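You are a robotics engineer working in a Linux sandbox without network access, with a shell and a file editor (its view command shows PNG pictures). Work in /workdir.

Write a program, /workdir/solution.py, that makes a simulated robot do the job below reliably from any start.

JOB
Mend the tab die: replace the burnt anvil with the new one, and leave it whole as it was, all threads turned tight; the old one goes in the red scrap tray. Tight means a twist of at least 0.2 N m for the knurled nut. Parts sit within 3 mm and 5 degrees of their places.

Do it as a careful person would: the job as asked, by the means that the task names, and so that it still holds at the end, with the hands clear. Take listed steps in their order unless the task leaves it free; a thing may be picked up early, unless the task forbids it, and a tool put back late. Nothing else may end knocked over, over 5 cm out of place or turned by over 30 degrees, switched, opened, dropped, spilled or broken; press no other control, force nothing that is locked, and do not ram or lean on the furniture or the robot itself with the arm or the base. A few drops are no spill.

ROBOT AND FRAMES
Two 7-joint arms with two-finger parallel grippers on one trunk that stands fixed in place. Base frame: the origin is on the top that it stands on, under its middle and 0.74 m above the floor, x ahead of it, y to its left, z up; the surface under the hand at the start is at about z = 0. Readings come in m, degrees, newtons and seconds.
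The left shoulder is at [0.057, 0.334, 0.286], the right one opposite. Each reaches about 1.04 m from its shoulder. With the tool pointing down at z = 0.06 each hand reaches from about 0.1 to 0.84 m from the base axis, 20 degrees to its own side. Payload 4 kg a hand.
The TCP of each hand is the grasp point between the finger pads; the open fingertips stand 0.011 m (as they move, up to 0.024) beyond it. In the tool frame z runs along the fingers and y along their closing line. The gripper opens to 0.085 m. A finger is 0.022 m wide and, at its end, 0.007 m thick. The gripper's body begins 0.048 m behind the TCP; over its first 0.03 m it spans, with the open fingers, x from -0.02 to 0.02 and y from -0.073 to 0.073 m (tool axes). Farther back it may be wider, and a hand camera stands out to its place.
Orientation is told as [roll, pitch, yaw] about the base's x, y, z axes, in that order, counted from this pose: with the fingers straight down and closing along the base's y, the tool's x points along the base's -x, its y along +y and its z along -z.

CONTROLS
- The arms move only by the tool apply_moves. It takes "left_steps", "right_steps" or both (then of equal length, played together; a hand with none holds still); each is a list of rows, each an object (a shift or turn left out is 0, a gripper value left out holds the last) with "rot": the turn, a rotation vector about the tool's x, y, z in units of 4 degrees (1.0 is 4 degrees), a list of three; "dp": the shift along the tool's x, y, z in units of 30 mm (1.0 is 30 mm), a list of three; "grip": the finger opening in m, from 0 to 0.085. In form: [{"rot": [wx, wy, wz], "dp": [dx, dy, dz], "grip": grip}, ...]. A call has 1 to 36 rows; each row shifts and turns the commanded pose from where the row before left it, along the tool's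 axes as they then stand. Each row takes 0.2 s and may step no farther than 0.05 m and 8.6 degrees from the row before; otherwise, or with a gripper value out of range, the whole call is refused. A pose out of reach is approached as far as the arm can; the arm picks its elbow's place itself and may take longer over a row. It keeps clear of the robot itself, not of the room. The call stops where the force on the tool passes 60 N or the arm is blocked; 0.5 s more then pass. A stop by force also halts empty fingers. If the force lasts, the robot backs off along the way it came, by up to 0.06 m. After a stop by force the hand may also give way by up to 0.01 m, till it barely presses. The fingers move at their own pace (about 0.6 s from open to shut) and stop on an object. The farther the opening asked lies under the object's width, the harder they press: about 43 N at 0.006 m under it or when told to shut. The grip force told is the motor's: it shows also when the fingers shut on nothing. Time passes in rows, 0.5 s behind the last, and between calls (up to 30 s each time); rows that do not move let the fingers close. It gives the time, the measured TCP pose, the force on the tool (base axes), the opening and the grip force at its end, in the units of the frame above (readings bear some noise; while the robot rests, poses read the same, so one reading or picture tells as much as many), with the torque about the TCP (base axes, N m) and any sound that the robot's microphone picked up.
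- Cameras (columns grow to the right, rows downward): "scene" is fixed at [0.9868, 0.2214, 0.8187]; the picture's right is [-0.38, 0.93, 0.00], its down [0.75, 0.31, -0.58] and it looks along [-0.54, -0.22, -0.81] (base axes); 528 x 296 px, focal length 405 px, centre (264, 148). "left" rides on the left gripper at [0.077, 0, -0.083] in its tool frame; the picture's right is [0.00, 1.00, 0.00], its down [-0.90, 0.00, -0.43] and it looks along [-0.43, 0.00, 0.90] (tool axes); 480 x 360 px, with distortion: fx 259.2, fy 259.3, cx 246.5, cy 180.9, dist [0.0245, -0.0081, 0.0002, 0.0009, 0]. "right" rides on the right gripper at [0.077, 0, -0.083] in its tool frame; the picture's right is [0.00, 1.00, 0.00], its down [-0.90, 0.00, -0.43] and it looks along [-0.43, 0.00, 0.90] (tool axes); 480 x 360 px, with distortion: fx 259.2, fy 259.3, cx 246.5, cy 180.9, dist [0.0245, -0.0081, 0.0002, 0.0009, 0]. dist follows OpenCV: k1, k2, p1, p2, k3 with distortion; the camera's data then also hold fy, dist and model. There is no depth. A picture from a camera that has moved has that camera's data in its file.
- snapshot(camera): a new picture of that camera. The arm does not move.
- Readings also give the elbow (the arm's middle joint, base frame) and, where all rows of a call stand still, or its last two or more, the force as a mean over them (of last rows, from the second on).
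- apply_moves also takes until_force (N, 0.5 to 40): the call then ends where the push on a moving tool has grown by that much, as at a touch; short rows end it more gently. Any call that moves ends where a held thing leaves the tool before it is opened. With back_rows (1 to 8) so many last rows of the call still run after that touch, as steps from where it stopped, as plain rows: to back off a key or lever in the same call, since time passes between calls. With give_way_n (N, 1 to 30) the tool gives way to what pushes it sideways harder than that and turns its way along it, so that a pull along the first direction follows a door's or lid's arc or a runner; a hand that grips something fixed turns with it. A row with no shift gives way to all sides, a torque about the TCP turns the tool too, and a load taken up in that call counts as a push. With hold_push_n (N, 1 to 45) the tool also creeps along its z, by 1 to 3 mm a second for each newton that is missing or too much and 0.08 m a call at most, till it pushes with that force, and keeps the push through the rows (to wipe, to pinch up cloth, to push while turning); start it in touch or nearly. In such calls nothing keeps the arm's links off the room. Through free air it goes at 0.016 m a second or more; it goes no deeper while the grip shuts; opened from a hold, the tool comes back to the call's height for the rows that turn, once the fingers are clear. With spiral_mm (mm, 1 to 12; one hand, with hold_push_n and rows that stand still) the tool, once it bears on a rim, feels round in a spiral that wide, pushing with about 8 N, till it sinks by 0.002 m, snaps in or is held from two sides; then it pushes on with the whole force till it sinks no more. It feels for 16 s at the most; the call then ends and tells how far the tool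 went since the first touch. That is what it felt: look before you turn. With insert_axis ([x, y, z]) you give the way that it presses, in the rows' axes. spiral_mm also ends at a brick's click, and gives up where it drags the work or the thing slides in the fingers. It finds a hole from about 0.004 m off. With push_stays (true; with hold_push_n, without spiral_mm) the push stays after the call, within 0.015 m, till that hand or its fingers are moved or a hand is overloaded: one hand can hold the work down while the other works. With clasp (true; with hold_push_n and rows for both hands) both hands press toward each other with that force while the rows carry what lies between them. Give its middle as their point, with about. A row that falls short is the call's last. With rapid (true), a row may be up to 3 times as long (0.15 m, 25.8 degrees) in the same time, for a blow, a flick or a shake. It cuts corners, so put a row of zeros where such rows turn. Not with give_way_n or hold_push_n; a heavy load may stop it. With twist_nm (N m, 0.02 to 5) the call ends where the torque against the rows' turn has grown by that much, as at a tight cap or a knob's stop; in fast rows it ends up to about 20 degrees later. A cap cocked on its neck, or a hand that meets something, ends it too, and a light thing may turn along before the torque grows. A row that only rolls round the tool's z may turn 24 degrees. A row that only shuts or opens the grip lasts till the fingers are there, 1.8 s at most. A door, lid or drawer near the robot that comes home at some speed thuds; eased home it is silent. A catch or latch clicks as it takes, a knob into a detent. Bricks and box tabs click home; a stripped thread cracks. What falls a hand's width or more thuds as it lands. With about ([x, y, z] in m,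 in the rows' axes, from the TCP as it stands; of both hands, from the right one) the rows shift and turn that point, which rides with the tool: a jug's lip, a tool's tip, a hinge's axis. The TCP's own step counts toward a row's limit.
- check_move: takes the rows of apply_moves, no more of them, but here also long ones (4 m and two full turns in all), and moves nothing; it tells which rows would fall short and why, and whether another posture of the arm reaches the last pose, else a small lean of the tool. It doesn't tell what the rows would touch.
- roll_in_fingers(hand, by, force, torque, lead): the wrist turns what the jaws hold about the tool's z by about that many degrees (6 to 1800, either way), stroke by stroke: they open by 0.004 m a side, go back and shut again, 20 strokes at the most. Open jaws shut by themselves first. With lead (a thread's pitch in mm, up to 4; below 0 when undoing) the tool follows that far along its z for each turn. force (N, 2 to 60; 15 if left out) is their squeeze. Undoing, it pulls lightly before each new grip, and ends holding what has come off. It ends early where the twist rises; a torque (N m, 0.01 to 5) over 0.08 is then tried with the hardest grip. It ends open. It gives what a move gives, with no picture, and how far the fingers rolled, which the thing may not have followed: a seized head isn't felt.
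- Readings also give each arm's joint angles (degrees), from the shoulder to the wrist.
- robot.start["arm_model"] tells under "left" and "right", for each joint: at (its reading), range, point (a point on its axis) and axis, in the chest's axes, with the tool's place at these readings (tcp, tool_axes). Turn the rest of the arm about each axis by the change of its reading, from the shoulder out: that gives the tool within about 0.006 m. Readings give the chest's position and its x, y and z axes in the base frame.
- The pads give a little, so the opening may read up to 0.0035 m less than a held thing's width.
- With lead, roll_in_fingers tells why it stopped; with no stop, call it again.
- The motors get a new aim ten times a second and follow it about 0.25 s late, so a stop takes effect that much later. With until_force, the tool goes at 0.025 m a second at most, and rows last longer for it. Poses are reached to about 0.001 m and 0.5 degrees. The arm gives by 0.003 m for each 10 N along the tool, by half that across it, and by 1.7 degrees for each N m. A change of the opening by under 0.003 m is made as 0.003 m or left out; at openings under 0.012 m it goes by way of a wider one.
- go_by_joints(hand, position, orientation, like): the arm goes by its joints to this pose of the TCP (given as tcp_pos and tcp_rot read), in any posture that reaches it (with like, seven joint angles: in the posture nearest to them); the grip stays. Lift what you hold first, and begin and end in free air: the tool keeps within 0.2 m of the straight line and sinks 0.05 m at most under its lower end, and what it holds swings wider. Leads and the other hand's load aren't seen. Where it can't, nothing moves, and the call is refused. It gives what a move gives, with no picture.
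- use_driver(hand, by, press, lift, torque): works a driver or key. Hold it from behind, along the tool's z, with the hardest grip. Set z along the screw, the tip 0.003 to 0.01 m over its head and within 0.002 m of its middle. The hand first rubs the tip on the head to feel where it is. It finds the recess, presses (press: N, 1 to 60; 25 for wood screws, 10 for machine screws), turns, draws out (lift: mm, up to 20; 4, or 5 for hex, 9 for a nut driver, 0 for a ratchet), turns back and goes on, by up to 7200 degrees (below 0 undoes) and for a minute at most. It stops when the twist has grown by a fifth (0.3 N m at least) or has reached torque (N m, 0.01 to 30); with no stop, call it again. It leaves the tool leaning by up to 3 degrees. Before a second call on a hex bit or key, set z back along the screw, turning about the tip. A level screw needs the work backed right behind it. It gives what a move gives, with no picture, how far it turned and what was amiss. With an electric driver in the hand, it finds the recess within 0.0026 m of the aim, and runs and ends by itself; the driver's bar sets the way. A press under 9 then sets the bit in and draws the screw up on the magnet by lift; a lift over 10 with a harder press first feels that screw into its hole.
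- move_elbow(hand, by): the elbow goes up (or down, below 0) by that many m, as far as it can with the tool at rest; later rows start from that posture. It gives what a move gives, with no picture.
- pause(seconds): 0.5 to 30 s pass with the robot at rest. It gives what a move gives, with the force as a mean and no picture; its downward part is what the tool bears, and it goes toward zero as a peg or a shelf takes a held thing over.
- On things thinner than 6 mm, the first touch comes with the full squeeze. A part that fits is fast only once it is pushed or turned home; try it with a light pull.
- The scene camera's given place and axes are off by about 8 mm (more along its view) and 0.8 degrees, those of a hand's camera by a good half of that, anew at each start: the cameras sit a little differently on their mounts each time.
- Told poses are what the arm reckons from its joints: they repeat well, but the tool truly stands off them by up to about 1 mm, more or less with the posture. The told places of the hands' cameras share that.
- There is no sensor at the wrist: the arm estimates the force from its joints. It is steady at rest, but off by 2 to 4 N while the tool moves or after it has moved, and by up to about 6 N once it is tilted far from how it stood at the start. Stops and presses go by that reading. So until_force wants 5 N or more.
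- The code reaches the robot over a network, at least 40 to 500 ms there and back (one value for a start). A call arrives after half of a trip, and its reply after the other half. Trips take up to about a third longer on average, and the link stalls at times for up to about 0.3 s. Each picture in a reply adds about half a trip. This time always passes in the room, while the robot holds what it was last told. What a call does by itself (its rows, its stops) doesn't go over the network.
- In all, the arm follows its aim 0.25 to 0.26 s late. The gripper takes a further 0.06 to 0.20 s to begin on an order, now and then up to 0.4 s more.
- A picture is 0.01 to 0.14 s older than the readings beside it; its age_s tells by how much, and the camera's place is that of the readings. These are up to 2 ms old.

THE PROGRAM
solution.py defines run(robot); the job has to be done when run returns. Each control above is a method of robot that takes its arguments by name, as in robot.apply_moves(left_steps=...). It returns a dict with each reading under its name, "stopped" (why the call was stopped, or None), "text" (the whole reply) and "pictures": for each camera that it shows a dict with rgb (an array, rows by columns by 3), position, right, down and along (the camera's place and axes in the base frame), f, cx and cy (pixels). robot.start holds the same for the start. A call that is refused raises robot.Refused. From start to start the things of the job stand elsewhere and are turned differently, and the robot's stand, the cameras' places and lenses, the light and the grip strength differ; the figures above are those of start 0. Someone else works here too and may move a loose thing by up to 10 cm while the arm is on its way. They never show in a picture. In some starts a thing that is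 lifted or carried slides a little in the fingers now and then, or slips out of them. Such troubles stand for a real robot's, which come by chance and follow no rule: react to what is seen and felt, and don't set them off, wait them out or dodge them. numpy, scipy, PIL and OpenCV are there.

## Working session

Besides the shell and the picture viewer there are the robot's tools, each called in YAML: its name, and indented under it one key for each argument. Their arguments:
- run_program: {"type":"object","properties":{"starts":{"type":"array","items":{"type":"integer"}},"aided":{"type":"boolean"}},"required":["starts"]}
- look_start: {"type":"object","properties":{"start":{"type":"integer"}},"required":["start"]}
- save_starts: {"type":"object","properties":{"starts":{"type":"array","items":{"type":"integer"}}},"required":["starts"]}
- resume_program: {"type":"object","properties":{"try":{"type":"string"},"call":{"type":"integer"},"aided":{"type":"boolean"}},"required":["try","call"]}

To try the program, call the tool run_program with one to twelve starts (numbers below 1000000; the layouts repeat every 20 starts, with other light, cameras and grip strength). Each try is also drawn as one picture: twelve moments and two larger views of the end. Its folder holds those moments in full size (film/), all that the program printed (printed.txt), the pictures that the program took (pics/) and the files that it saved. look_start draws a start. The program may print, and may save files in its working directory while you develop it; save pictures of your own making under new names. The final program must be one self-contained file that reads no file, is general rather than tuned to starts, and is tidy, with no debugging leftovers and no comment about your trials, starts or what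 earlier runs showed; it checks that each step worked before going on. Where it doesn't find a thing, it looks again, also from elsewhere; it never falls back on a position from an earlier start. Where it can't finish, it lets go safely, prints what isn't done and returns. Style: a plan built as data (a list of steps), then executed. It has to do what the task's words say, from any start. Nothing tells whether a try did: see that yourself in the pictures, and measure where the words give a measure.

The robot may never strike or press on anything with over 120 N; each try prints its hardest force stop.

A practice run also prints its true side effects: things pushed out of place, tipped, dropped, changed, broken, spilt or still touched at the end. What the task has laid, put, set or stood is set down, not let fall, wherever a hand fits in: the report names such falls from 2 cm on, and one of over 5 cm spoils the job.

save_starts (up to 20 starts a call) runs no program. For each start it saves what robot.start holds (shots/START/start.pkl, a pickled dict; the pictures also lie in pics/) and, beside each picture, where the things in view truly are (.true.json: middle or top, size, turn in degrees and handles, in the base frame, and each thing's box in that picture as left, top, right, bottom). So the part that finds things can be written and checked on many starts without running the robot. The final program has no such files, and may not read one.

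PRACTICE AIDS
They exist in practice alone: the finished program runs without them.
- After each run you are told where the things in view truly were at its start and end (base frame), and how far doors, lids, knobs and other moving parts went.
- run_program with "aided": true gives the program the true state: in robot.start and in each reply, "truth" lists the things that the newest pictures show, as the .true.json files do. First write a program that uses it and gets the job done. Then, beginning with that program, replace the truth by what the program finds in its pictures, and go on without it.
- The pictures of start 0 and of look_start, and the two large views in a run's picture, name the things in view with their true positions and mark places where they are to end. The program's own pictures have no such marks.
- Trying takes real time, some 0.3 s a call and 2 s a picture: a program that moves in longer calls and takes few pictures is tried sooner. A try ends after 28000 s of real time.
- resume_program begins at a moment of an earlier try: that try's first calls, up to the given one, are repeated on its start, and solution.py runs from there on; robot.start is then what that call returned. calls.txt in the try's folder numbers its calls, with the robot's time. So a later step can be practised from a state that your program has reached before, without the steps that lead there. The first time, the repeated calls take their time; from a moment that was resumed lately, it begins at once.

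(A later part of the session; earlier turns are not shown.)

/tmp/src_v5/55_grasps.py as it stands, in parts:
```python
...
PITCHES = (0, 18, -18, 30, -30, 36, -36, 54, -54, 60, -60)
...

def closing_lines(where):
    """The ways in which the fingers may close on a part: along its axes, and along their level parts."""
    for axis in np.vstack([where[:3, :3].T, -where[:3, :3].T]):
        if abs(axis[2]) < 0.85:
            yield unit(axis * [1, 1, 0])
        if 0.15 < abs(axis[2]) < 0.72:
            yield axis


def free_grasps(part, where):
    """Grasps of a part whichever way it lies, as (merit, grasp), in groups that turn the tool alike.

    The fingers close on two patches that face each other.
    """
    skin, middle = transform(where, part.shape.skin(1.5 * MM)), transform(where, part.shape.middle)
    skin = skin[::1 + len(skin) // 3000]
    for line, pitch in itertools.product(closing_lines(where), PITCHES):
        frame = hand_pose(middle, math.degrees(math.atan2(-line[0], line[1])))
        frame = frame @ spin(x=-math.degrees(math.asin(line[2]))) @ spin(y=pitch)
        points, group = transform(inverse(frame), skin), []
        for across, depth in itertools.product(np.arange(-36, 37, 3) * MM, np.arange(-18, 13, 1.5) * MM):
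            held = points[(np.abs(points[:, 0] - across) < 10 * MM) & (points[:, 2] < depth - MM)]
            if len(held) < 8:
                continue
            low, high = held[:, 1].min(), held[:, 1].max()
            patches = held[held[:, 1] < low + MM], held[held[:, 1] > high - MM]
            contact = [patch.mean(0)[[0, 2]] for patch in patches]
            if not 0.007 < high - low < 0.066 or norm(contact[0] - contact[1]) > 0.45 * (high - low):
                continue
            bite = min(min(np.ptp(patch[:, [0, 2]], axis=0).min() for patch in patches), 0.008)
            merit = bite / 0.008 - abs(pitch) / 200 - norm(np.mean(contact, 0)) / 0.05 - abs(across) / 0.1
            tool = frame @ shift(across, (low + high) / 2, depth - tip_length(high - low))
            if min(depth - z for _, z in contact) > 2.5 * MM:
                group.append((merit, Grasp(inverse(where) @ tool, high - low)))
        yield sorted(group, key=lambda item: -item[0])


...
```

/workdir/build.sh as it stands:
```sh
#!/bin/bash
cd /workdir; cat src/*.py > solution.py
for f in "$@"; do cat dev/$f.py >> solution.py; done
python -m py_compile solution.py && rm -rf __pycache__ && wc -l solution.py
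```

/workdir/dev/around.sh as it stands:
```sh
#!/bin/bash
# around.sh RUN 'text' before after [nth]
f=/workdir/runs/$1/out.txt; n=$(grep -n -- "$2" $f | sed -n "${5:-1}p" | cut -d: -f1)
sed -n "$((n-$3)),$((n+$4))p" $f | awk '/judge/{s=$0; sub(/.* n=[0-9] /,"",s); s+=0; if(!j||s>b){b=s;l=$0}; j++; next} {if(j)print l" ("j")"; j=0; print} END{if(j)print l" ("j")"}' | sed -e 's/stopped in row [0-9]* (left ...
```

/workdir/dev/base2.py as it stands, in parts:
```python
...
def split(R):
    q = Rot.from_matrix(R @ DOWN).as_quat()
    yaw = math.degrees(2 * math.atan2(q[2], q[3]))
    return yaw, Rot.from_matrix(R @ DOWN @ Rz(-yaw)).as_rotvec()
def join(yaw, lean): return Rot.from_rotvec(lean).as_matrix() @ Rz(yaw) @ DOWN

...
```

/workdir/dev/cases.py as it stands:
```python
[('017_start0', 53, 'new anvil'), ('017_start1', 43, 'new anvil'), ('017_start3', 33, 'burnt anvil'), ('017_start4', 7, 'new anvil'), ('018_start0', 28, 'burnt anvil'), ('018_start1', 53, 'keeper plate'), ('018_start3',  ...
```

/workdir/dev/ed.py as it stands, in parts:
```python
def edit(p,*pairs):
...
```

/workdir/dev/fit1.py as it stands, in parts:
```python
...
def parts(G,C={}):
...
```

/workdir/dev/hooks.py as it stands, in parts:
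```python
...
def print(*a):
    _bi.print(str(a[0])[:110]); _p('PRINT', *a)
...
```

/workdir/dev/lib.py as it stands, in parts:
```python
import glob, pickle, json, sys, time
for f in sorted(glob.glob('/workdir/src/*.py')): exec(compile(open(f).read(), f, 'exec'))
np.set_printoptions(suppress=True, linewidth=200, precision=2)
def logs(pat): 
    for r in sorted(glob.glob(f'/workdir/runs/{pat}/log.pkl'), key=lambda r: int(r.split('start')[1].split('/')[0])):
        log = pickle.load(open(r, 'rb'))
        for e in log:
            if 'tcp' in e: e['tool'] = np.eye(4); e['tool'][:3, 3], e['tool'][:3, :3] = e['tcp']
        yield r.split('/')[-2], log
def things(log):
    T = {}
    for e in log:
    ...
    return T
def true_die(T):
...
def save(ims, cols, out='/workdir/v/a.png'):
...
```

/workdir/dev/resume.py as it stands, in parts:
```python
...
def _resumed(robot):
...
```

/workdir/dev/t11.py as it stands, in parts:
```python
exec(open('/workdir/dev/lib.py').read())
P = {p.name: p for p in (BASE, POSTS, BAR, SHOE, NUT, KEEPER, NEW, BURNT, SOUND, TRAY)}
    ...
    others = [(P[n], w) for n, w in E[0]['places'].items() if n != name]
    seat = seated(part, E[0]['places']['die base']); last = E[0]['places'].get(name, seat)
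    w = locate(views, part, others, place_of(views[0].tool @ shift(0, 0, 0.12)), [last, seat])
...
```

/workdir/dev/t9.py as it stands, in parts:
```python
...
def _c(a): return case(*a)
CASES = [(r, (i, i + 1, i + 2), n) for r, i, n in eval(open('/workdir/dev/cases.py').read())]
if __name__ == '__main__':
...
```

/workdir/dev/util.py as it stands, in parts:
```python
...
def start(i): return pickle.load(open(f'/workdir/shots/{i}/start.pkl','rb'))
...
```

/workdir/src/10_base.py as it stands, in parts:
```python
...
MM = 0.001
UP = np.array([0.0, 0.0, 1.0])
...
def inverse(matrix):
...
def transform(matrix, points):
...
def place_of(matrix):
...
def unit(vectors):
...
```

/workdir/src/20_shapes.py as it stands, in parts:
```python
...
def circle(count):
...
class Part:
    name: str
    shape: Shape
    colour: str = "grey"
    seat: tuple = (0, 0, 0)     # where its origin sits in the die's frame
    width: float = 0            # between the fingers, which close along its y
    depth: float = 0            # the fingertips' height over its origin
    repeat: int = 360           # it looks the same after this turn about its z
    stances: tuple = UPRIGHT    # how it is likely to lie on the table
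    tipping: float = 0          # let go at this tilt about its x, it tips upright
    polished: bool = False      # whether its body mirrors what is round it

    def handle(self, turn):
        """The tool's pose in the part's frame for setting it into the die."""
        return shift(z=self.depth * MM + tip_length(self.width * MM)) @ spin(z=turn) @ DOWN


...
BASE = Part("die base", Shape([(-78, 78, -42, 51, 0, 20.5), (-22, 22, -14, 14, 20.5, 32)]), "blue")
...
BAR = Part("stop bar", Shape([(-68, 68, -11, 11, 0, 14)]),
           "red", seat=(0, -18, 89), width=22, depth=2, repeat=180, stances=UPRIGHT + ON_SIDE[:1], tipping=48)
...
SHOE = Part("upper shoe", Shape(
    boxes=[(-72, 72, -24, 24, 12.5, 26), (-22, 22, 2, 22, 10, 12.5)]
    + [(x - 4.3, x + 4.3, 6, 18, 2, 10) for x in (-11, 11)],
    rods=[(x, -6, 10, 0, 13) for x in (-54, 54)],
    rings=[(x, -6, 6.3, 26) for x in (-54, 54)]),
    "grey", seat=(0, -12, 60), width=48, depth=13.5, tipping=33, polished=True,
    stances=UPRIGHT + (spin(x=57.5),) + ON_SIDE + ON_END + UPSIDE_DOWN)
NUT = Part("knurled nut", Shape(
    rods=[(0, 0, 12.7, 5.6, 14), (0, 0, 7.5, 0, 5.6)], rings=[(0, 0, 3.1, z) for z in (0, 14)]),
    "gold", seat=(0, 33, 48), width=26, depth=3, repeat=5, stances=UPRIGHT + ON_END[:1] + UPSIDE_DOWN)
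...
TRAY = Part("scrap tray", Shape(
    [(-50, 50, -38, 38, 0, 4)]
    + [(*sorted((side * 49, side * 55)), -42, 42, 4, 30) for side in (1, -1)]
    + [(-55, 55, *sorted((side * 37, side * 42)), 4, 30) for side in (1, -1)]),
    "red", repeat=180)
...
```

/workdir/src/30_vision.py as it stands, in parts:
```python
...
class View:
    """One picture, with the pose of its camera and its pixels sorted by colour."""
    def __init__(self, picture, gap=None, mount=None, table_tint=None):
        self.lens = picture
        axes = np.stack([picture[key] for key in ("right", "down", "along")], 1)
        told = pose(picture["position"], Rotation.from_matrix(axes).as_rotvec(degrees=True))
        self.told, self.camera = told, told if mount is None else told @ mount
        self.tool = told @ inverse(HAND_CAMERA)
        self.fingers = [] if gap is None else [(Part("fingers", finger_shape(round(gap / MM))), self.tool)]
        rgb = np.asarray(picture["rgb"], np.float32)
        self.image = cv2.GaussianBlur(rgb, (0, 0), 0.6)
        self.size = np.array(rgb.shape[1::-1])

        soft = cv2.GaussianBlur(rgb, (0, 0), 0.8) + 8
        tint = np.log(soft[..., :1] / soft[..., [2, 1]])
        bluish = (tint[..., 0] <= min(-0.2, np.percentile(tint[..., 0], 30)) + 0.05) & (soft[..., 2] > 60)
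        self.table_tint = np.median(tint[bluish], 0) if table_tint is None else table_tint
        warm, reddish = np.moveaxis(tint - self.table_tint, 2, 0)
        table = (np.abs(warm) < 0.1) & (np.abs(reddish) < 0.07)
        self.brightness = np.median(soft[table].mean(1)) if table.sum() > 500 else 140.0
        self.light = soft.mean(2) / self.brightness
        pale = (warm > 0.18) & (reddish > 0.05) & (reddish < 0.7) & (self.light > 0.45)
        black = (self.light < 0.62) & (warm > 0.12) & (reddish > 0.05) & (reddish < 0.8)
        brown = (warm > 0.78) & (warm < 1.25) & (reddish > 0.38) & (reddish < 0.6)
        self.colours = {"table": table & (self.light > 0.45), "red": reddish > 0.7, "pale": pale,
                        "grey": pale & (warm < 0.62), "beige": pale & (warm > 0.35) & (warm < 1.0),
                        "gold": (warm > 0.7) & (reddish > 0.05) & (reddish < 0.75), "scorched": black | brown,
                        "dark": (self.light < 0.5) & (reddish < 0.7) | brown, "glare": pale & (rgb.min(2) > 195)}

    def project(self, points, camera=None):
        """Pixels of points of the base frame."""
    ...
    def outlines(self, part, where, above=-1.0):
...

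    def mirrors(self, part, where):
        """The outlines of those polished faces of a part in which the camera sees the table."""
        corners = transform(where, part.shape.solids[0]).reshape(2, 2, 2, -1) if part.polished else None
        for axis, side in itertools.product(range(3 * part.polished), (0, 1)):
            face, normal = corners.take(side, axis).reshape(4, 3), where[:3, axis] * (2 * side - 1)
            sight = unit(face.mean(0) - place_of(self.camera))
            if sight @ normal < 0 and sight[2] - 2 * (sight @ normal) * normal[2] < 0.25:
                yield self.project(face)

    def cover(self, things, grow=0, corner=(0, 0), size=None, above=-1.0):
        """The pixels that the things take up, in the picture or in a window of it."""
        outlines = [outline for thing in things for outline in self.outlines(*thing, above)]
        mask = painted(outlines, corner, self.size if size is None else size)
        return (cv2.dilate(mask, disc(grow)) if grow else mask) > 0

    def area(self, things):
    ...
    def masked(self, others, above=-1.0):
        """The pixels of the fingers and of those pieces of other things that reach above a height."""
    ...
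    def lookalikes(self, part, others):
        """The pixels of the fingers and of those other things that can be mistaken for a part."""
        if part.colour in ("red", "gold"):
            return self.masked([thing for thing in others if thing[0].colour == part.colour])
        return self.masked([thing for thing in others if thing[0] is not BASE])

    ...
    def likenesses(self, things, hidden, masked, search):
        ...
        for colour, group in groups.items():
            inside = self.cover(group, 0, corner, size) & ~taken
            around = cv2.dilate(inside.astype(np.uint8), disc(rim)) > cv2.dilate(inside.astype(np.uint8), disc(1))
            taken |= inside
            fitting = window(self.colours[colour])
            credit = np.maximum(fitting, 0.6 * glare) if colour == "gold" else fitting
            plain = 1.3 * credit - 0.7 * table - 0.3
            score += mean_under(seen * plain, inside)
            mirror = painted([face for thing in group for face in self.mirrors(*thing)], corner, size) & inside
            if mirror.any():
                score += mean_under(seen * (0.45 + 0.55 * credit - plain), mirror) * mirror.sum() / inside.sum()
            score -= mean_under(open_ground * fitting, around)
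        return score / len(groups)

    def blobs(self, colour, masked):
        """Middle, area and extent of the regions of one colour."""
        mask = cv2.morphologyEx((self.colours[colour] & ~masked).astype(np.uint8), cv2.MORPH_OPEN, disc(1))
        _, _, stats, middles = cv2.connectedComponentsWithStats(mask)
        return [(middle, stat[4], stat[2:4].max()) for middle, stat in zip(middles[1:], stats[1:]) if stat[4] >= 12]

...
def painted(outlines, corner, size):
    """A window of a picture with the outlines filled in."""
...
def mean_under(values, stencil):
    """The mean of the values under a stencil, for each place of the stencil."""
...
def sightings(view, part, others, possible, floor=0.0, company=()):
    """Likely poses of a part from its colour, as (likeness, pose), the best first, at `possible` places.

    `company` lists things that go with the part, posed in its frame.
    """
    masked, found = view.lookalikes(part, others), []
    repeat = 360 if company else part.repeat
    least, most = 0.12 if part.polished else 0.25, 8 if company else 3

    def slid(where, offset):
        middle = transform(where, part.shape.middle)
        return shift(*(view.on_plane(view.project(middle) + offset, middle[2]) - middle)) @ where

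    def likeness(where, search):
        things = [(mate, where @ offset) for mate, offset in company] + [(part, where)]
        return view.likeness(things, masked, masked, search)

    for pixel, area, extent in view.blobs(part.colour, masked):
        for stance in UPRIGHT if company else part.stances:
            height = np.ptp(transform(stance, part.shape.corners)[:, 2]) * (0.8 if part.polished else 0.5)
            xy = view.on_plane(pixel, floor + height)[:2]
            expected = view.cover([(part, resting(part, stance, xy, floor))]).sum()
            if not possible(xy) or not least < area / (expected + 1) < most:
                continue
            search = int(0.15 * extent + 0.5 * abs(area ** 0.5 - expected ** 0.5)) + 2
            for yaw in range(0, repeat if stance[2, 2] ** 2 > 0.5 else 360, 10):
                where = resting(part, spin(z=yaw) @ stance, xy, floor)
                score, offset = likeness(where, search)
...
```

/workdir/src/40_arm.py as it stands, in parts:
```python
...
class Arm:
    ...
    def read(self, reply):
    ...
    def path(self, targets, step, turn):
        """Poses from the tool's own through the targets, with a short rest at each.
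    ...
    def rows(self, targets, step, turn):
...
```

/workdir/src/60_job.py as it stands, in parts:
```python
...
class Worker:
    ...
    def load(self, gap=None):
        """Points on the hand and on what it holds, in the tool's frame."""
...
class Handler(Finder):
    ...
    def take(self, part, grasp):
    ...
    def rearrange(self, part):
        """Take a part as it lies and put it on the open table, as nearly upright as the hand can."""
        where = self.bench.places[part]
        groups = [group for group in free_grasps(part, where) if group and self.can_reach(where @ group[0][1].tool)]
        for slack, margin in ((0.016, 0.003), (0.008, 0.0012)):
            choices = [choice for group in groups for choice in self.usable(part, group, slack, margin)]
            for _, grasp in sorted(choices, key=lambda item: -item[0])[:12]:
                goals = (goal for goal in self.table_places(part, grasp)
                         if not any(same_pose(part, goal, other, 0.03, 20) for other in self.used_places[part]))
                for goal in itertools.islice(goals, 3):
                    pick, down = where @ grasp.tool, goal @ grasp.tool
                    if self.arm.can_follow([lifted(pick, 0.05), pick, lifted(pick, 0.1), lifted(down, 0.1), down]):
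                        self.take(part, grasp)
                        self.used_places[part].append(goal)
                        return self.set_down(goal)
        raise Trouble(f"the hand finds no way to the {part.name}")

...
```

View /workdir/v/a.png

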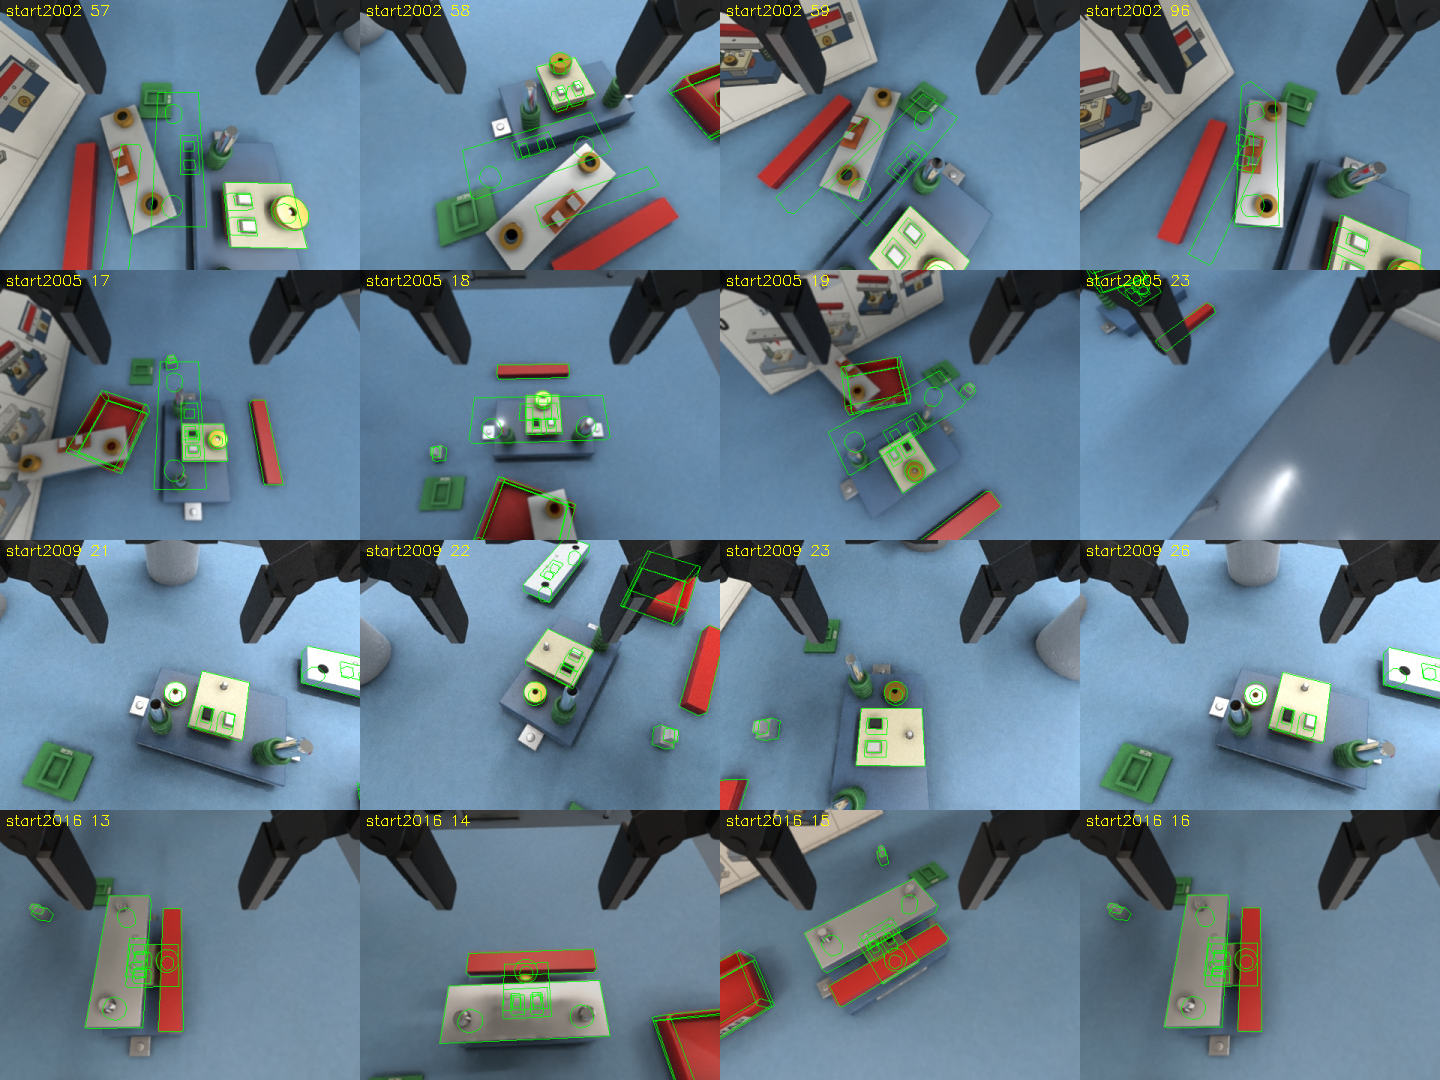

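```bash
cd /workdir && cat > dev/t12.py <<'E'
exec(open('/workdir/dev/lib.py').read())
import re, os
n = 0; rows = []
for f in sorted(glob.glob('/workdir/runs/*/out.txt')):
    L = open(f).read().split('\n')
    if not os.path.exists(f.replace('out.txt', 'log.pkl')) or not any('STEP take the hand' in l for l in L[-12:]) and len(L) < 200: continue
    n += 1; idx = [i for i, l in enumerate(L) if 'held thing left the tool' in l]
    if not idx: continue
    log = pickle.load(open(f.replace('out.txt', 'log.pkl'), 'rb'))
    die = next((e['places']['die base'] for e in log if e.get('places')), None)
    if die is None: continue
    for i in idx:
        m = re.search(r'\[\s*([-\d.]+)\s+([-\d.]+)\s+([-\d.]+)\s*\]', L[i]); p = transform(inverse(die), np.array(m.groups(), float) / 1000) * 1000
        step = [l for l in L[:i] if l.startswith('STEP')][-1][5:].split(' cpu')[0]
        rows.append((step[:26], p.round().astype(int).tolist(), f.split('/')[-2][:3] + '_' + f.split('/')[-2][9:]))
print(n, 'runs', len(rows), 'slips')
import collections
G = collections.defaultdict(list)
for s, p, r in rows: G[s].append(p)
for s in G: print(s, ' '.join(str(p).replace(' ', '') for p in G[s]))
E
python dev/t12.py
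```

```text
65 runs 36 slips
put the burnt anvil in the [-11,1,86] [-11,2,84] [-11,0,86] [129,-48,141] [-11,-100,99] [-11,0,86] [-36,-104,121]
turn the knurled nut tight [2,31,100] [2,31,100] [-136,74,105] [-1,33,99] [-150,45,48]
set the new anvil in its p [-165,-34,146] [-18,-25,94]
take off the stop bar [0,-18,135] [0,-17,135]
take off the upper shoe [0,-12,153] [0,-13,115] [1,165,233] [75,165,143] [1,-11,115] [1,-13,114]
put back the keeper plate [-61,39,131] [-170,-160,51] [150,-15,101] [126,75,98] [144,64,98]
take off the keeper plate [108,59,130] [-72,-173,96] [22,37,99] [-1,16,81] [107,68,98] [-1,18,81]
let go [6,54,93]
put back the upper shoe [77,169,132]
undo the knurled nut [-77,86,105]
```

```bash
cd /workdir && cat > dev/t13.py <<'E'
exec(open('/workdir/dev/lib.py').read())
ims = []
for run, i in (('035_start2002', 57), ('035_start2002', 58), ('035_start2005', 17), ('035_start2005', 19)):
    e = next(logs(run))[1][i]; v = View(e['pic'], e['gap'], e['mount'], e['tint'])
    im = np.zeros_like(e['pic']['rgb'])
    for c, col in (('table', (90, 40, 0)), ('pale', (0, 120, 0)), ('grey', (220, 220, 220)), ('gold', (0, 200, 255)), ('red', (0, 0, 255))): im[v.colours[c]] = col
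    ims.append(im[::-1, ::-1])
save(ims, 2)
E
python dev/t13.py; dev/around.sh 035_start2009 'did not shut' 11 0 | cut -c1-130
```

```text
 #98 [287.7 208.6 150.2] [ -0.4 -0.5 151.3] F [1.3 0.8 0.8] 0.0851 J 8 -3 40 5 
 #99 picture 24
 judge knurled nut xyZ n=1 0.68 moved 1.0 43.9 err [-0.5 0.2 -1.5] yaw -21.8 tilt 0.2/0 (1)
 #100 check every row is in reach
 #101 [275.7 214.7 72.3] [ 0.4 -17.7 155.6] F [-0.6 -0.8 1.9] 0.0217 J 30 -12 43 11 
 #102 picture 25
 judge knurled nut xyZ n=1 0.81 moved 0.9 19.7 err [-1.3 0.5 -1.5] yaw -41.6 tilt 0.2/0 (1)
 #103 [274.5 214.8 72.4] [ -0.3 -18.4 156.4] F [-0.3 0.8 1.4] 0.0217 J 30 -11 44 10 
 #104 {'until_force': 10} [274.1 214.1 56.6] [ -0.2 -18.4 156.4] F [-1. 1.7 1.9] 0.0217 J 32 -12 41 10 
 FEEL left 0.0
 #105 [274.1 214.1 56.6] [ -0.2 -18.4 156.4] F [-0.7 1.9 1.8] 0.0 J 32 -12 41 10 
PRINT undo the knurled nut: the fingers did not shut on the knurled nut
```

View /workdir/v/a.png

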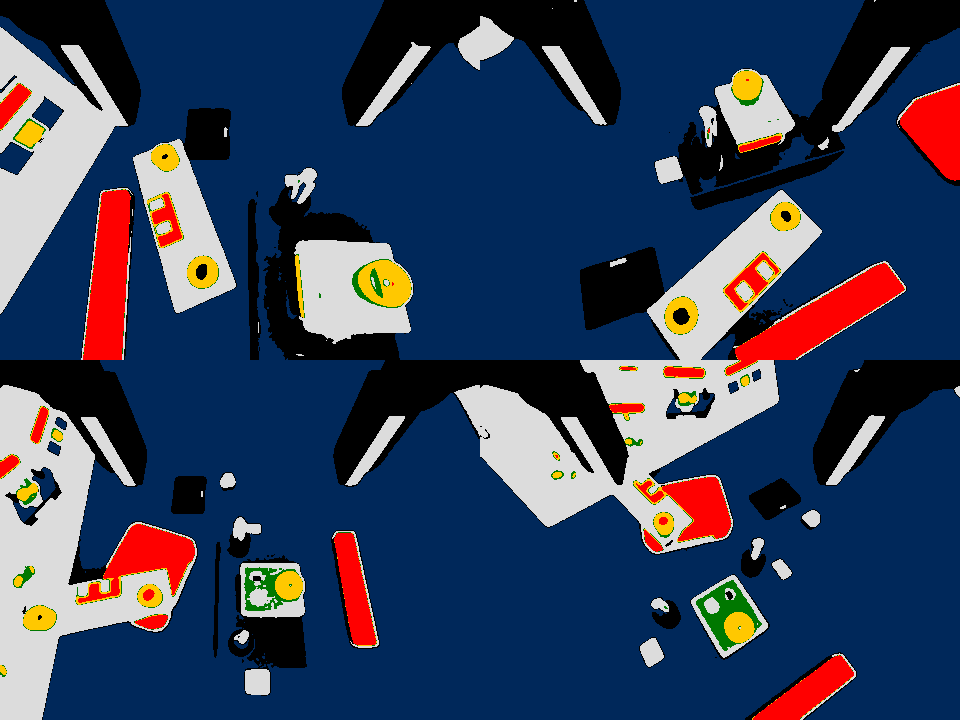

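```bash
cd /workdir && cp -r src /tmp/src_v6 && python dev/t9.py shoe && python - <<'E'
import sys; sys.path.insert(0,'dev')
from ed import edit
edit('src/30_vision.py',
 (('    def mirrors(self','    def cover(self'),'''    def mirrors(self, part, where):
        """The outlines of those faces of the polished shoe in which the camera sees the table."""
        corners = transform(where, part.shape.solids[0]).reshape(2, 2, 2, 3)
        for axis, side in itertools.product(range(3), (0, 1)):
            face, normal = corners.take(side, axis).reshape(4, 3), where[:3, axis] * (2 * side - 1)
            sight = unit(face.mean(0) - place_of(self.camera))
            if sight @ normal < 0 and sight[2] - 2 * (sight @ normal) * normal[2] < 0.25:
                yield self.project(face)

    def fittings(self, part, where):
        """The outlines of the brass fittings under the shoe, if the camera sees that side."""
        below = transform(inverse(where), place_of(self.camera))[2] < 0
        return self.outlines(part, where)[1:] if below else []

'''),
 ('''            mirror = painted([face for thing in group for face in self.mirrors(*thing)], corner, size) & inside
            if mirror.any():
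                score += mean_under(seen * (0.45 + 0.55 * credit - plain), mirror) * mirror.sum() / inside.sum()
            score -= mean_under(open_ground * fitting, around)
''','''            score -= mean_under(open_ground * fitting, around)
            if group[0][0] is SHOE:
                brass = painted(self.fittings(*group[0]), corner, size) & inside
                mirror = painted(self.mirrors(*group[0]), corner, size) & inside & ~brass
                for patch, worth in ((brass, window(self.colours["brass"]) + 0.3 * fitting - 0.5 * table),
                                     (mirror, 0.45 + 0.55 * fitting)):
                    score += mean_under(seen * (worth - plain), patch) * patch.sum() / max(inside.sum(), 1)
'''),
 ('''                        "dark": (self.light < 0.5) & (reddish < 0.7) | brown, "glare": pale & (rgb.min(2) > 195)}''',
  '''                        "dark": (self.light < 0.5) & (reddish < 0.7) | brown, "glare": pale & (rgb.min(2) > 195),
                        "brass": (warm > 0.7) & (reddish > 0.05)}'''),
 ('''        return self.masked([thing for thing in others if thing[0] is not BASE])''',
  '''        unlike = (BASE, BAR, TRAY) if part is SHOE else (BASE,)
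        return self.masked([thing for thing in others if thing[0] not in unlike])'''),
 ('0.12 if part.polished else 0.25','0.12 if part is SHOE else 0.25'),
 ('(0.8 if part.polished else 0.5)','(0.8 if part is SHOE else 0.5)'))
edit('src/20_shapes.py',
 ('''    polished: bool = False      # whether its body mirrors what is round it
''',''),
 (' tipping=33, polished=True,',' tipping=33,'))
edit('src/55_grasps.py',
 ('''def closing_lines(where):
    """The ways in which the fingers may close on a part: along its axes, and along their level parts."""
    for axis in np.vstack([where[:3, :3].T, -where[:3, :3].T]):
''','''def closing_lines(part, where):
    """The ways in which the fingers may close on a part: along its axes, and along their level parts."""
    for axis in np.vstack([circle(16 if part is NUT else 4), UP, -UP]) @ where[:3, :3].T:
'''),
 ('closing_lines(where), PITCHES','closing_lines(part, where), PITCHES'),
 ('''            held = points[(np.abs(points[:, 0] - across) < 10 * MM) & (points[:, 2] < depth - MM)]
            if len(held) < 8:
                continue
''','''            near = points[(np.abs(points[:, 0] - across) < 12.5 * MM) & (points[:, 2] < depth - MM)]
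            held = near[np.abs(near[:, 0] - across) < 10 * MM]
            if len(held) < 8 or np.ptp(near[:, 1]) > np.ptp(held[:, 1]) + 1.5 * MM:
                continue
'''),
 ('''    The fingers close on two patches that face each other.''','''    The fingers close on two patches that face each other, where the part does not taper.'''))
edit('src/60_job.py',
 ('((0.016, 0.003), (0.008, 0.0012))','((0.016, 0.003), (0.008, 0.0012), (0.005, 0.0))'))
s=open('dev/cases.py').read()
open('dev/cases.py','w').write(s.rstrip()[:-1]+", ('035_start2002', 57, 'upper shoe'), ('035_start2002', 66, 'upper shoe')]")
E
echo; python dev/t9.py shoe
```

```text
023_8 61 r shoe true 173 | err 1.5 tilt 173 | good 0.66 (s 0.66 e 1 t 173 a6) bad 0.46 (s 0.42 e 8 t 173 a6) | 75s
023_8 66 r shoe true 180 | err 0.9 tilt 180 | good 0.67 (s 0.68 e 1 t 179 a6) bad 0.45 (s 0.40 e 9 t 179 a6) | 75s
023_8 71 r shoe true 90 | err 1.3 tilt 90 | good 0.68 (s 0.68 e 1 t 90 a6) bad 0.54 (s 0.47 e 12 t 90 a3) | 7s
023_15 72 r shoe true 58 | err 0.6 tilt 58 | good 0.77 (s 0.79 e 1 t 58 a6) bad 0.33 (s 0.24 e 15 t 90 a3) | 8s
023_16 16 r shoe true 58 | err 0.7 tilt 58 | good 0.68 (s 0.70 e 0 t 58 a6) bad 0.35 (s 0.27 e 15 t 90 a3) | 8s
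023_17 16 r shoe true 33 | err 0.3 tilt 33 | good 0.81 (s 0.75 e 0 t 33 a6) bad 0.63 (s 0.40 e 6 t 34 a6) | 56s

023_8 61 r shoe true 173 | err 1.5 tilt 173 | good 0.79 (s 0.66 e 1 t 173 a6) bad 0.53 (s 0.43 e 8 t 173 a6) | 92s
023_8 66 r shoe true 180 | err 0.9 tilt 180 | good 0.79 (s 0.68 e 1 t 179 a6) bad 0.40 (s 0.23 e 8 t 58 a3) | 11s
023_8 71 r shoe true 90 | err 1.3 tilt 90 | good 0.71 (s 0.68 e 1 t 90 a6) bad 0.52 (s 0.47 e 12 t 90 a3) | 8s
023_15 72 r shoe true 58 | err 0.6 tilt 58 | good 0.77 (s 0.79 e 1 t 58 a6) bad 0.32 (s 0.23 e 15 t 90 a3) | 10s
023_16 16 r shoe true 58 | err 0.7 tilt 58 | good 0.68 (s 0.70 e 0 t 58 a6) bad 0.35 (s 0.27 e 15 t 90 a3) | 10s
023_17 16 r shoe true 33 | err 0.3 tilt 33 | good 0.81 (s 0.75 e 0 t 33 a6) bad 0.64 (s 0.41 e 6 t 34 a6) | 87s
035_2002 57 r shoe true 174 | err 1.0 tilt 174 | good 0.78 (s 0.66 e 1 t 174 a6) bad 0.53 (s 0.43 e 7 t 175 a6) | 96s
035_2002 66 r shoe true 174 | err 0.8 tilt 174 | good 0.84 (s 0.76 e 1 t 174 a6) bad 0.62 (s 0.49 e 6 t 171 a6) | 78s
```

```bash
cd /workdir; nproc; cat dev/resume.py dev/r1.py; python dev/t9.py 01 | cut -c1-80; python dev/t9.py anvil | tail -3 | cut -c1-80; for s in 2002 2016 2009; do grep -A4 -m1 "^DROP " runs/035_start$s/out.txt | cut -c1-90; done
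```

```text
2

# ---- resume from a logged moment (not part of the final program) ----
def _resumed(robot):
    name, index, title = RESUME
    log = _pk.load(open(f'/workdir/runs/{name}/log.pkl', 'rb')); e = log[index]
    robot.start = dict(robot.start); robot.start.setdefault('arm_model', _pk.load(open('/workdir/shots/0/start.pkl', 'rb'))['arm_model'])
    P = {p.name: p for p in (BASE, POSTS, BAR, SHOE, NUT, KEEPER, NEW, BURNT, SOUND, TRAY)}
    job = _J['job'] = Job(robot); job.arm = Arm(robot, 'left'); job.mount, job.table_tint = e['mount'], e['tint']
    job.die = e['places']['die base']; job.bench = Bench(place_of(job.die)); job.seats = dict(whole_die(job.die))
    job.assign_pockets(int(transform(inverse(job.die), place_of(e['places']['sound anvil']))[0] < 0)); job.bench.places.clear()
    job.views = [View(x['pic'], x['gap'], job.mount, job.table_tint) for x in log[1:index + 1] if x['gap'] and 'dist' in x['pic']]
    for v in job.views: job.bench.note(v)
    for n, w in e['places'].items(): job.bench.put(P[n], w)
    steps = PLAN[[s[0] for s in PLAN].index(title):][:STEPS]
    job.bench.doubtful.add(steps[0][2])
    for step in steps:
        if not attempt(job, *step): return print('FAILED', step[0])
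    print('resumed part done')
_run = _resumed
_MOMENTS = {101.7: ('023_start17', 16, 'take off the upper shoe'), 76.6: ('023_start13', 13, 'take off the stop bar'),
            903.1: ('023_start8', 61, 'put back the upper shoe'), 1047.5: ('023_start18', 99, 'press the stop bar home')}
STEPS = 1
def _run(robot):
    global RESUME
    RESUME = _MOMENTS[min(_MOMENTS, key=lambda t: abs(t - robot.start['time']))]; _resumed(robot)
017_0 53  anvil true 55 | err 1.2 tilt 60 | good 0.80 (s 0.73 e 1 t 59 a6) bad 0
017_1 43  anvil true 48 | err 1.7 tilt 47 | good 0.80 (s 0.76 e 2 t 47 a6) bad 0
017_3 33  anvil true 52 | err 1.8 tilt 56 | good 0.71 (s 0.61 e 2 t 55 a6) bad 0
017_4 7  anvil true 90 | err 1.1 tilt 90 | good 0.77 (s 0.70 e 1 t 89 a6) bad 0.
018_0 28  anvil true 17 | err 0.8 tilt 16 | good 0.73 (s 0.70 e 1 t 16 a6) bad 0
018_1 53  plate true 180 | err 0.8 tilt 0 | good 0.92 (s 0.86 e 1 t 1 a6) bad 0.
018_3 46  plate true 180 | err 0.5 tilt 0 | good 0.92 (s 0.87 e 0 t 0 a6) bad 0.
018_3 57 ed nut true 180 | err 1.3 tilt 179 | good 0.76 (s 0.71 e 1 t 179 a6) ba
018_3 67 ed nut true 90 | err 1.0 tilt 90 | good 0.70 (s 0.74 e 1 t 90 a6) bad 0
018_4 7  anvil true 90 | err 1.2 tilt 90 | good 0.73 (s 0.66 e 1 t 90 a6) bad 0.
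018_10 7  anvil true 90 | err 1.2 tilt 90 | good 0.75 (s 0.72 e 1 t 94 a6) bad 0
023_15 34  anvil true 90 | err 0.4 tilt 90 | good 0.75 (s 0.74 e 0 t 90 a6) bad 
023_15 39  anvil true 90 | err 0.7 tilt 90 | good 0.75 (s 0.74 e 1 t 91 a6) bad 
023_18 30  anvil true 90 | err 0.7 tilt 90 | good 0.68 (s 0.68 e 1 t 90 a3) bad 
DROP die upper shoe [441.3 250.6 140.4] 0
  #225 apply  [441.4 250.6 140.4] [   0.1   -0.2 -134.8] F [ 2.3  0.4 -0.7] gap 0.0725 J 2
PRINT put back the upper shoe: the upper shoe slipped out of the fingers
  #226 apply  [441.4 250.6 140.3] [   0.1   -0.2 -134.8] F [ 2.2  0.3 -0.8] gap 0.0844 J 2
  #227 apply  [441.2 251.  169.8] [   0.1   -0.2 -134.8] F [ 0.4  0.2 -1.7] gap 0.0844 J 2
DROP die stop bar [556.7  64.  123.7] 0
  #36 apply  [556.9  63.7 123.8] [  0.1  -0.1 179.9] F [-0.4 -0.3 -1.1] gap 0.046 J 44 -5 
PRINT take off the stop bar: the stop bar slipped out of the fingers
  #37 apply  [556.9  63.8 123.8] [  0.1  -0.1 179.9] F [-0.4 -0.3 -1.2] gap 0.058 J 44 -5 
  #38 apply  [556.7  64.  154.2] [  0.1  -0.1 179.9] F [-0.6 -0.7 -1.5] gap 0.058 J 42 -5 
DROP die knurled nut [287.8 208.1  91.4] 0
  #87 apply  [287.8 208.3  92.3] [  0.2  -0.1 -83.2] F [ 1.3 -0.9  0.5] gap 0.0509 J 18 -2
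PRINT undo the knurled nut: the knurled nut slipped out of the fingers
  #88 apply  [287.8 208.3  92.2] [  0.2  -0.1 -83.2] F [ 1.5 -0.8  0.5] gap 0.0627 J 18 -2
  #89 apply  [287.5 208.7 122.3] [  0.2  -0.1 -83.2] F [1.1 1.  0.8] gap 0.0627 J 13 -13 3
```

```bash
cd /workdir && cat dev/t4.py; grep "^227 " runs/035_start2002/calls.txt; grep "^38 " runs/035_start2016/calls.txt; grep "^89 " runs/035_start2009/calls.txt
```

```text
exec(open('/workdir/dev/t3.py').read().split("if __name__")[0])
class FakeArm(Arm):
    def __init__(s):
        s.side='left'; s.sign=1; s.shoulder=np.array([0.057,0.334,0.286]); s.gap=0.085
    def can_follow(s, t): return True
def plan(run, i, part, where):
    e = next(logs(run))[1][i]
    job = Job(None); job.arm = FakeArm(); job.die = e['places']['die base']; job.bench = Bench(place_of(job.die)); job.bench.bare[:] = 1
    job.seats = dict(whole_die(job.die)); job.assign_pockets(0)
    for n, w in e['places'].items(): job.bench.put(P[n], w)
    job.bench.put(POSTS, job.die); job.bench.put(part, job.die @ where)
    def take(p, g):
        w = job.bench.places.pop(p); t = inverse(job.die) @ w @ g.tool
        print('  take width %.1f slack %.0f lean %.0f' % (g.width * 1000, g.slack * 1000, tilt_of(t @ DOWN)), 'tips in part', (transform(g.tool, [0, 0, tip_length(g.width)]) * 1000).round(), end=''); job.g = g
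    def down(goal):
        print(' -> up', goal[2, :3].round(), 'lean', round(tilt_of(goal @ job.g.tool @ DOWN)), place_of(goal), '%.1f s' % (time.time() - t0)); job.bench.put(part, goal if goal[2,2] < 0.6 or goal[2,2] > 0.99 else resting(part, spin(z=yaw_of(goal)), place_of(goal)))
    job.take = take; job.set_down = down; job.find = lambda p: None
    t0 = time.time()
    try: job.fetch(part); print(' done')
    except Trouble as t: print('  ', t)
if __name__ == '__main__':
  for part in (BAR, SHOE, NUT, BURNT):
    for st, yaw in ((spin(x=57.5) if part is SHOE else spin(x=90), 20), (spin(x=57.5) if part is SHOE else spin(x=90), 200), (spin(x=-90), 100), (spin(x=180), 0), (spin(y=90), 200)):
        print(part.name, turn_of(st), yaw); plan('018_start0', 30, part, resting(part, spin(z=yaw) @ st, (-0.13, -0.13)))
227 721.8 s apply_moves
38 74.9 s apply_moves
89 321.1 s apply_moves
```

```bash
cd /workdir && timeout 560 python dev/t4.py 2>&1 | sed -e 's/ tips in part \[[^]]*\]//' -e 's/\] lean \([0-9]*\) \[[^]]*\]/] \1/' | awk '/^  take/{printf " |%s", $0; next} /^ done/{print " done"; next} {printf "%s", $0} /no way|cannot/{print ""}' | sed -e 's/  */ /g' -e 's/take width //g' -e 's/slack /s/g' -e 's/ lean / l/g'| cut -c1-220
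```

```text
stop bar [90. 0. 0.] 20 | 14.0 s16 l18 -> up [0. 1. 1.] 45 3.3 s | 22.0 s16 l0 donestop bar [90. 0. 0.] 200 | 14.0 s16 l18 -> up [0. 1. 1.] 45 3.0 s | 22.0 s16 l0 donestop bar [-90. -0. -0.] 100 | 14.0 s16 l18 -> up [ 0.
```

```bash
cd /workdir && timeout 560 python dev/t4.py > /tmp/t4.txt 2>&1; python - <<'E'
import re
s=open('/tmp/t4.txt').read()
s=re.sub(r' tips in part \[[^]]*\]','',s); s=re.sub(r'lean (\d+) \[[^]]*\]',r'l\1',s); s=s.replace('\n  take width',' |').replace('slack ','s').replace('lean ','l')
print(re.sub(r' +',' ',s))
E
cat > dev/r2.py <<'E'
_MOMENTS = {721.8: ('035_start2002', 57, 'put back the upper shoe'), 74.9: ('035_start2016', 13, 'take off the stop bar'), 321.1: ('035_start2009', 21, 'undo the knurled nut')}
STEPS = 2
def _run(robot):
    global RESUME
    RESUME = _MOMENTS[min(_MOMENTS, key=lambda t: abs(t - robot.start['time']))]; _resumed(robot)
E
./build.sh hooks resume r2
```

```text
stop bar [90. 0. 0.] 20 | 14.0 s16 l18 -> up [0. 1. 1.] l45 2.5 s | 22.0 s16 l0 done
stop bar [90. 0. 0.] 200 | 14.0 s16 l18 -> up [0. 1. 1.] l45 2.3 s | 22.0 s16 l0 done
stop bar [-90. -0. -0.] 100 | 14.0 s16 l18 -> up [ 0. -1. 1.] l45 1.4 s | 22.0 s16 l0 done
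stop bar [180. 0. 0.] 0 | 22.0 s16 l30 -> up [1. 0. 0.] l60 1.8 s | 22.0 s16 l30 -> up [0. 0. 1.] l60 15.7 s | 22.0 s16 l0 done
stop bar [ 0. 90. 0.] 200 | 22.0 s16 l30 -> up [0. 0. 1.] l60 5.2 s | 22.0 s16 l0 done
upper shoe [57.5 0. 0. ] 20 | 24.0 s16 l32 -> up [0. 1. 1.] l57 9.6 s | 48.0 s16 l0 done
upper shoe [57.5 0. 0. ] 200 | 24.0 s16 l43 -> up [1. 0. 0.] l60 6.8 s | 48.0 s16 l36 -> up [0. 0. 1.] l54 21.1 s | 48.0 s16 l0 done
upper shoe [-90. -0. -0.] 100 | 13.5 s16 l30 -> up [ 0. -1. 1.] l62 1.8 s | 48.0 s16 l0 done
upper shoe [180. 0. 0.] 0 | 48.0 s16 l30 -> up [1. 0. 0.] l60 2.9 s | 48.0 s16 l36 -> up [0. 0. 1.] l54 29.5 s | 48.0 s16 l0 done
upper shoe [ 0. 90. 0.] 200 | 48.0 s16 l36 -> up [0. 0. 1.] l54 17.1 s | 48.0 s16 l0 done
knurled nut [90. 0. 0.] 20 | 25.4 s16 l30 -> up [0. 0. 1.] l60 8.8 s | 26.0 s16 l0 done
knurled nut [90. 0. 0.] 200 | 25.4 s16 l60 -> up [0. 0. 1.] l30 14.2 s | 26.0 s16 l0 done
knurled nut [-90. -0. -0.] 100 | 25.4 s16 l30 -> up [0. 0. 1.] l60 15.7 s | 26.0 s16 l0 done
knurled nut [180. 0. 0.] 0 | 25.4 s16 l54 -> up [-1. 0. 0.] l36 7.1 s | 14.0 s16 l0 -> up [-1. 0. 0.] l0 26.6 s | 14.0 s16 l0 -> up [-1. 0. 0.] l0 52.5 s | 25.4 s16 l30 -> up [0. 0. 1.] l60 65.0 s | 26.0 s16 l0 done
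knurled nut [ 0. 90. 0.] 200 | 25.4 s16 l30 -> up [0. 0. 1.] l60 13.2 s | 26.0 s16 l0 done
burnt anvil [90. 0. 0.] 20 | 14.0 s16 l30 -> up [0. 0. 1.] l60 2.6 s | 12.0 s16 l0 done
burnt anvil [90. 0. 0.] 200 | 14.0 s16 l54 -> up [0. 0. 1.] l36 4.0 s | 12.0 s16 l0 done
burnt anvil [-90. -0. -0.] 100 | 14.0 s16 l30 -> up [0. 0. 1.] l60 4.0 s | 12.0 s16 l0 done
burnt anvil [180. 0. 0.] 0 | 20.0 s16 l30 -> up [1. 0. 0.] l60 3.0 s | 20.0 s16 l0 -> up [1. 0. 0.] l0 8.3 s | 20.0 s16 l30 -> up [0. 0. 1.] l60 12.3 s | 12.0 s16 l0 done
burnt anvil [ 0. 90. 0.] 200 | 20.0 s16 l30 -> up [0. 0. 1.] l60 4.3 s | 12.0 s16 l0 done

1832 solution.py
```

resume_program:
  try: "035_start2016"
  call: 38
  aided: true

```text
start 2016: the program ran to its end; ended at 169 s after 37 calls; force stops 0; side effects: none; picture: runs/036_start2016/film.png
truly, at the start (base frame, m): new anvil middle [0.45, -0.146, 0.014], turned -9.0 degrees; keeper plate middle [0.55, 0.041, 0.044], turned -180.0 degrees; upper die shoe middle [0.55, 0.013, 0.073], turned -180.0 degrees; knurled nut middle [0.55, 0.058, 0.055], turned -180.0 degrees; stop bar middle [0.55, 0.007, 0.096], turned 180.0 degrees; red scrap tray top [0.765, -0.03, 0.004], turned -177.0 degrees; anvil holder middle [0.4, -0.065, 0.005], turned 180.0 degrees; die leaflet middle [0.598, -0.332, 0.133], turned -173.0 degrees
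truly, at the end (base frame, m): anvil middle [0.561, 0.025, 0.038], turned -180.0 degrees; new anvil middle [0.45, -0.146, 0.014], turned -9.0 degrees; keeper plate middle [0.55, 0.041, 0.044], turned -180.0 degrees; upper die shoe middle [0.535, 0.16, 0.013], turned 180.0 degrees; knurled nut middle [0.55, 0.058, 0.055], turned 180.0 degrees; stop bar middle [0.55, -0.095, 0.007], turned -180.0 degrees; burnt anvil middle [0.539, 0.025, 0.038], turned -180.0 degrees; red scrap tray top [0.765, -0.03, 0.004], turned -177.0 degrees; anvil holder middle [0.4, -0.065, 0.005], turned 180.0 degrees; scrap tray middle [0.765, -0.03, 0.015], turned -177.0 degrees
resumed part done
```

resume_program:
  try: "035_start2002"
  call: 227
  aided: true

```text
start 2002: the program ran to its end; ended at 978 s after 84 calls; force stops 0; side effects: none; picture: runs/037_start2002/film.png
truly, at the start (base frame, m): anvil middle [0.45, 0.343, 0.038], turned -135.0 degrees; new anvil middle [0.48, 0.451, 0.014], turned -115.0 degrees; keeper plate middle [0.431, 0.347, 0.044], turned -135.0 degrees; upper die shoe middle [0.45, 0.327, 0.073], turned -135.0 degrees; knurled nut middle [0.419, 0.359, 0.055], turned -135.0 degrees; stop bar middle [0.455, 0.323, 0.096], turned -135.0 degrees; burnt anvil middle [0.434, 0.328, 0.038], turned -135.0 degrees; red scrap tray top [0.633, 0.449, 0.004], turned -132.0 degrees; anvil holder middle [0.4, 0.166, 0.005], turned -135.0 degrees; die leaflet middle [0.691, 0.107, 0.133], turned -150.0 degrees; scrap tray middle [0.633, 0.449, 0.015], turned -132.0 degrees
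truly, at the end (base frame, m): keeper plate middle [0.431, 0.347, 0.044], turned -135.0 degrees; upper die shoe middle [0.451, 0.327, 0.073], turned -135.0 degrees; knurled nut middle [0.419, 0.359, 0.055], turned 0.0 degrees; stop bar middle [0.455, 0.323, 0.096], turned -135.0 degrees; burnt anvil middle [0.633, 0.449, 0.018], turned -169.0 degrees; red scrap tray top [0.633, 0.449, 0.004], turned -132.0 degrees; anvil holder middle [0.398, 0.167, 0.005], turned -134.0 degrees; scrap tray middle [0.633, 0.449, 0.015], turned -132.0 degrees; die leaflet middle [0.691, 0.107, 0.133], turned -150.0 degrees
resumed part done
```

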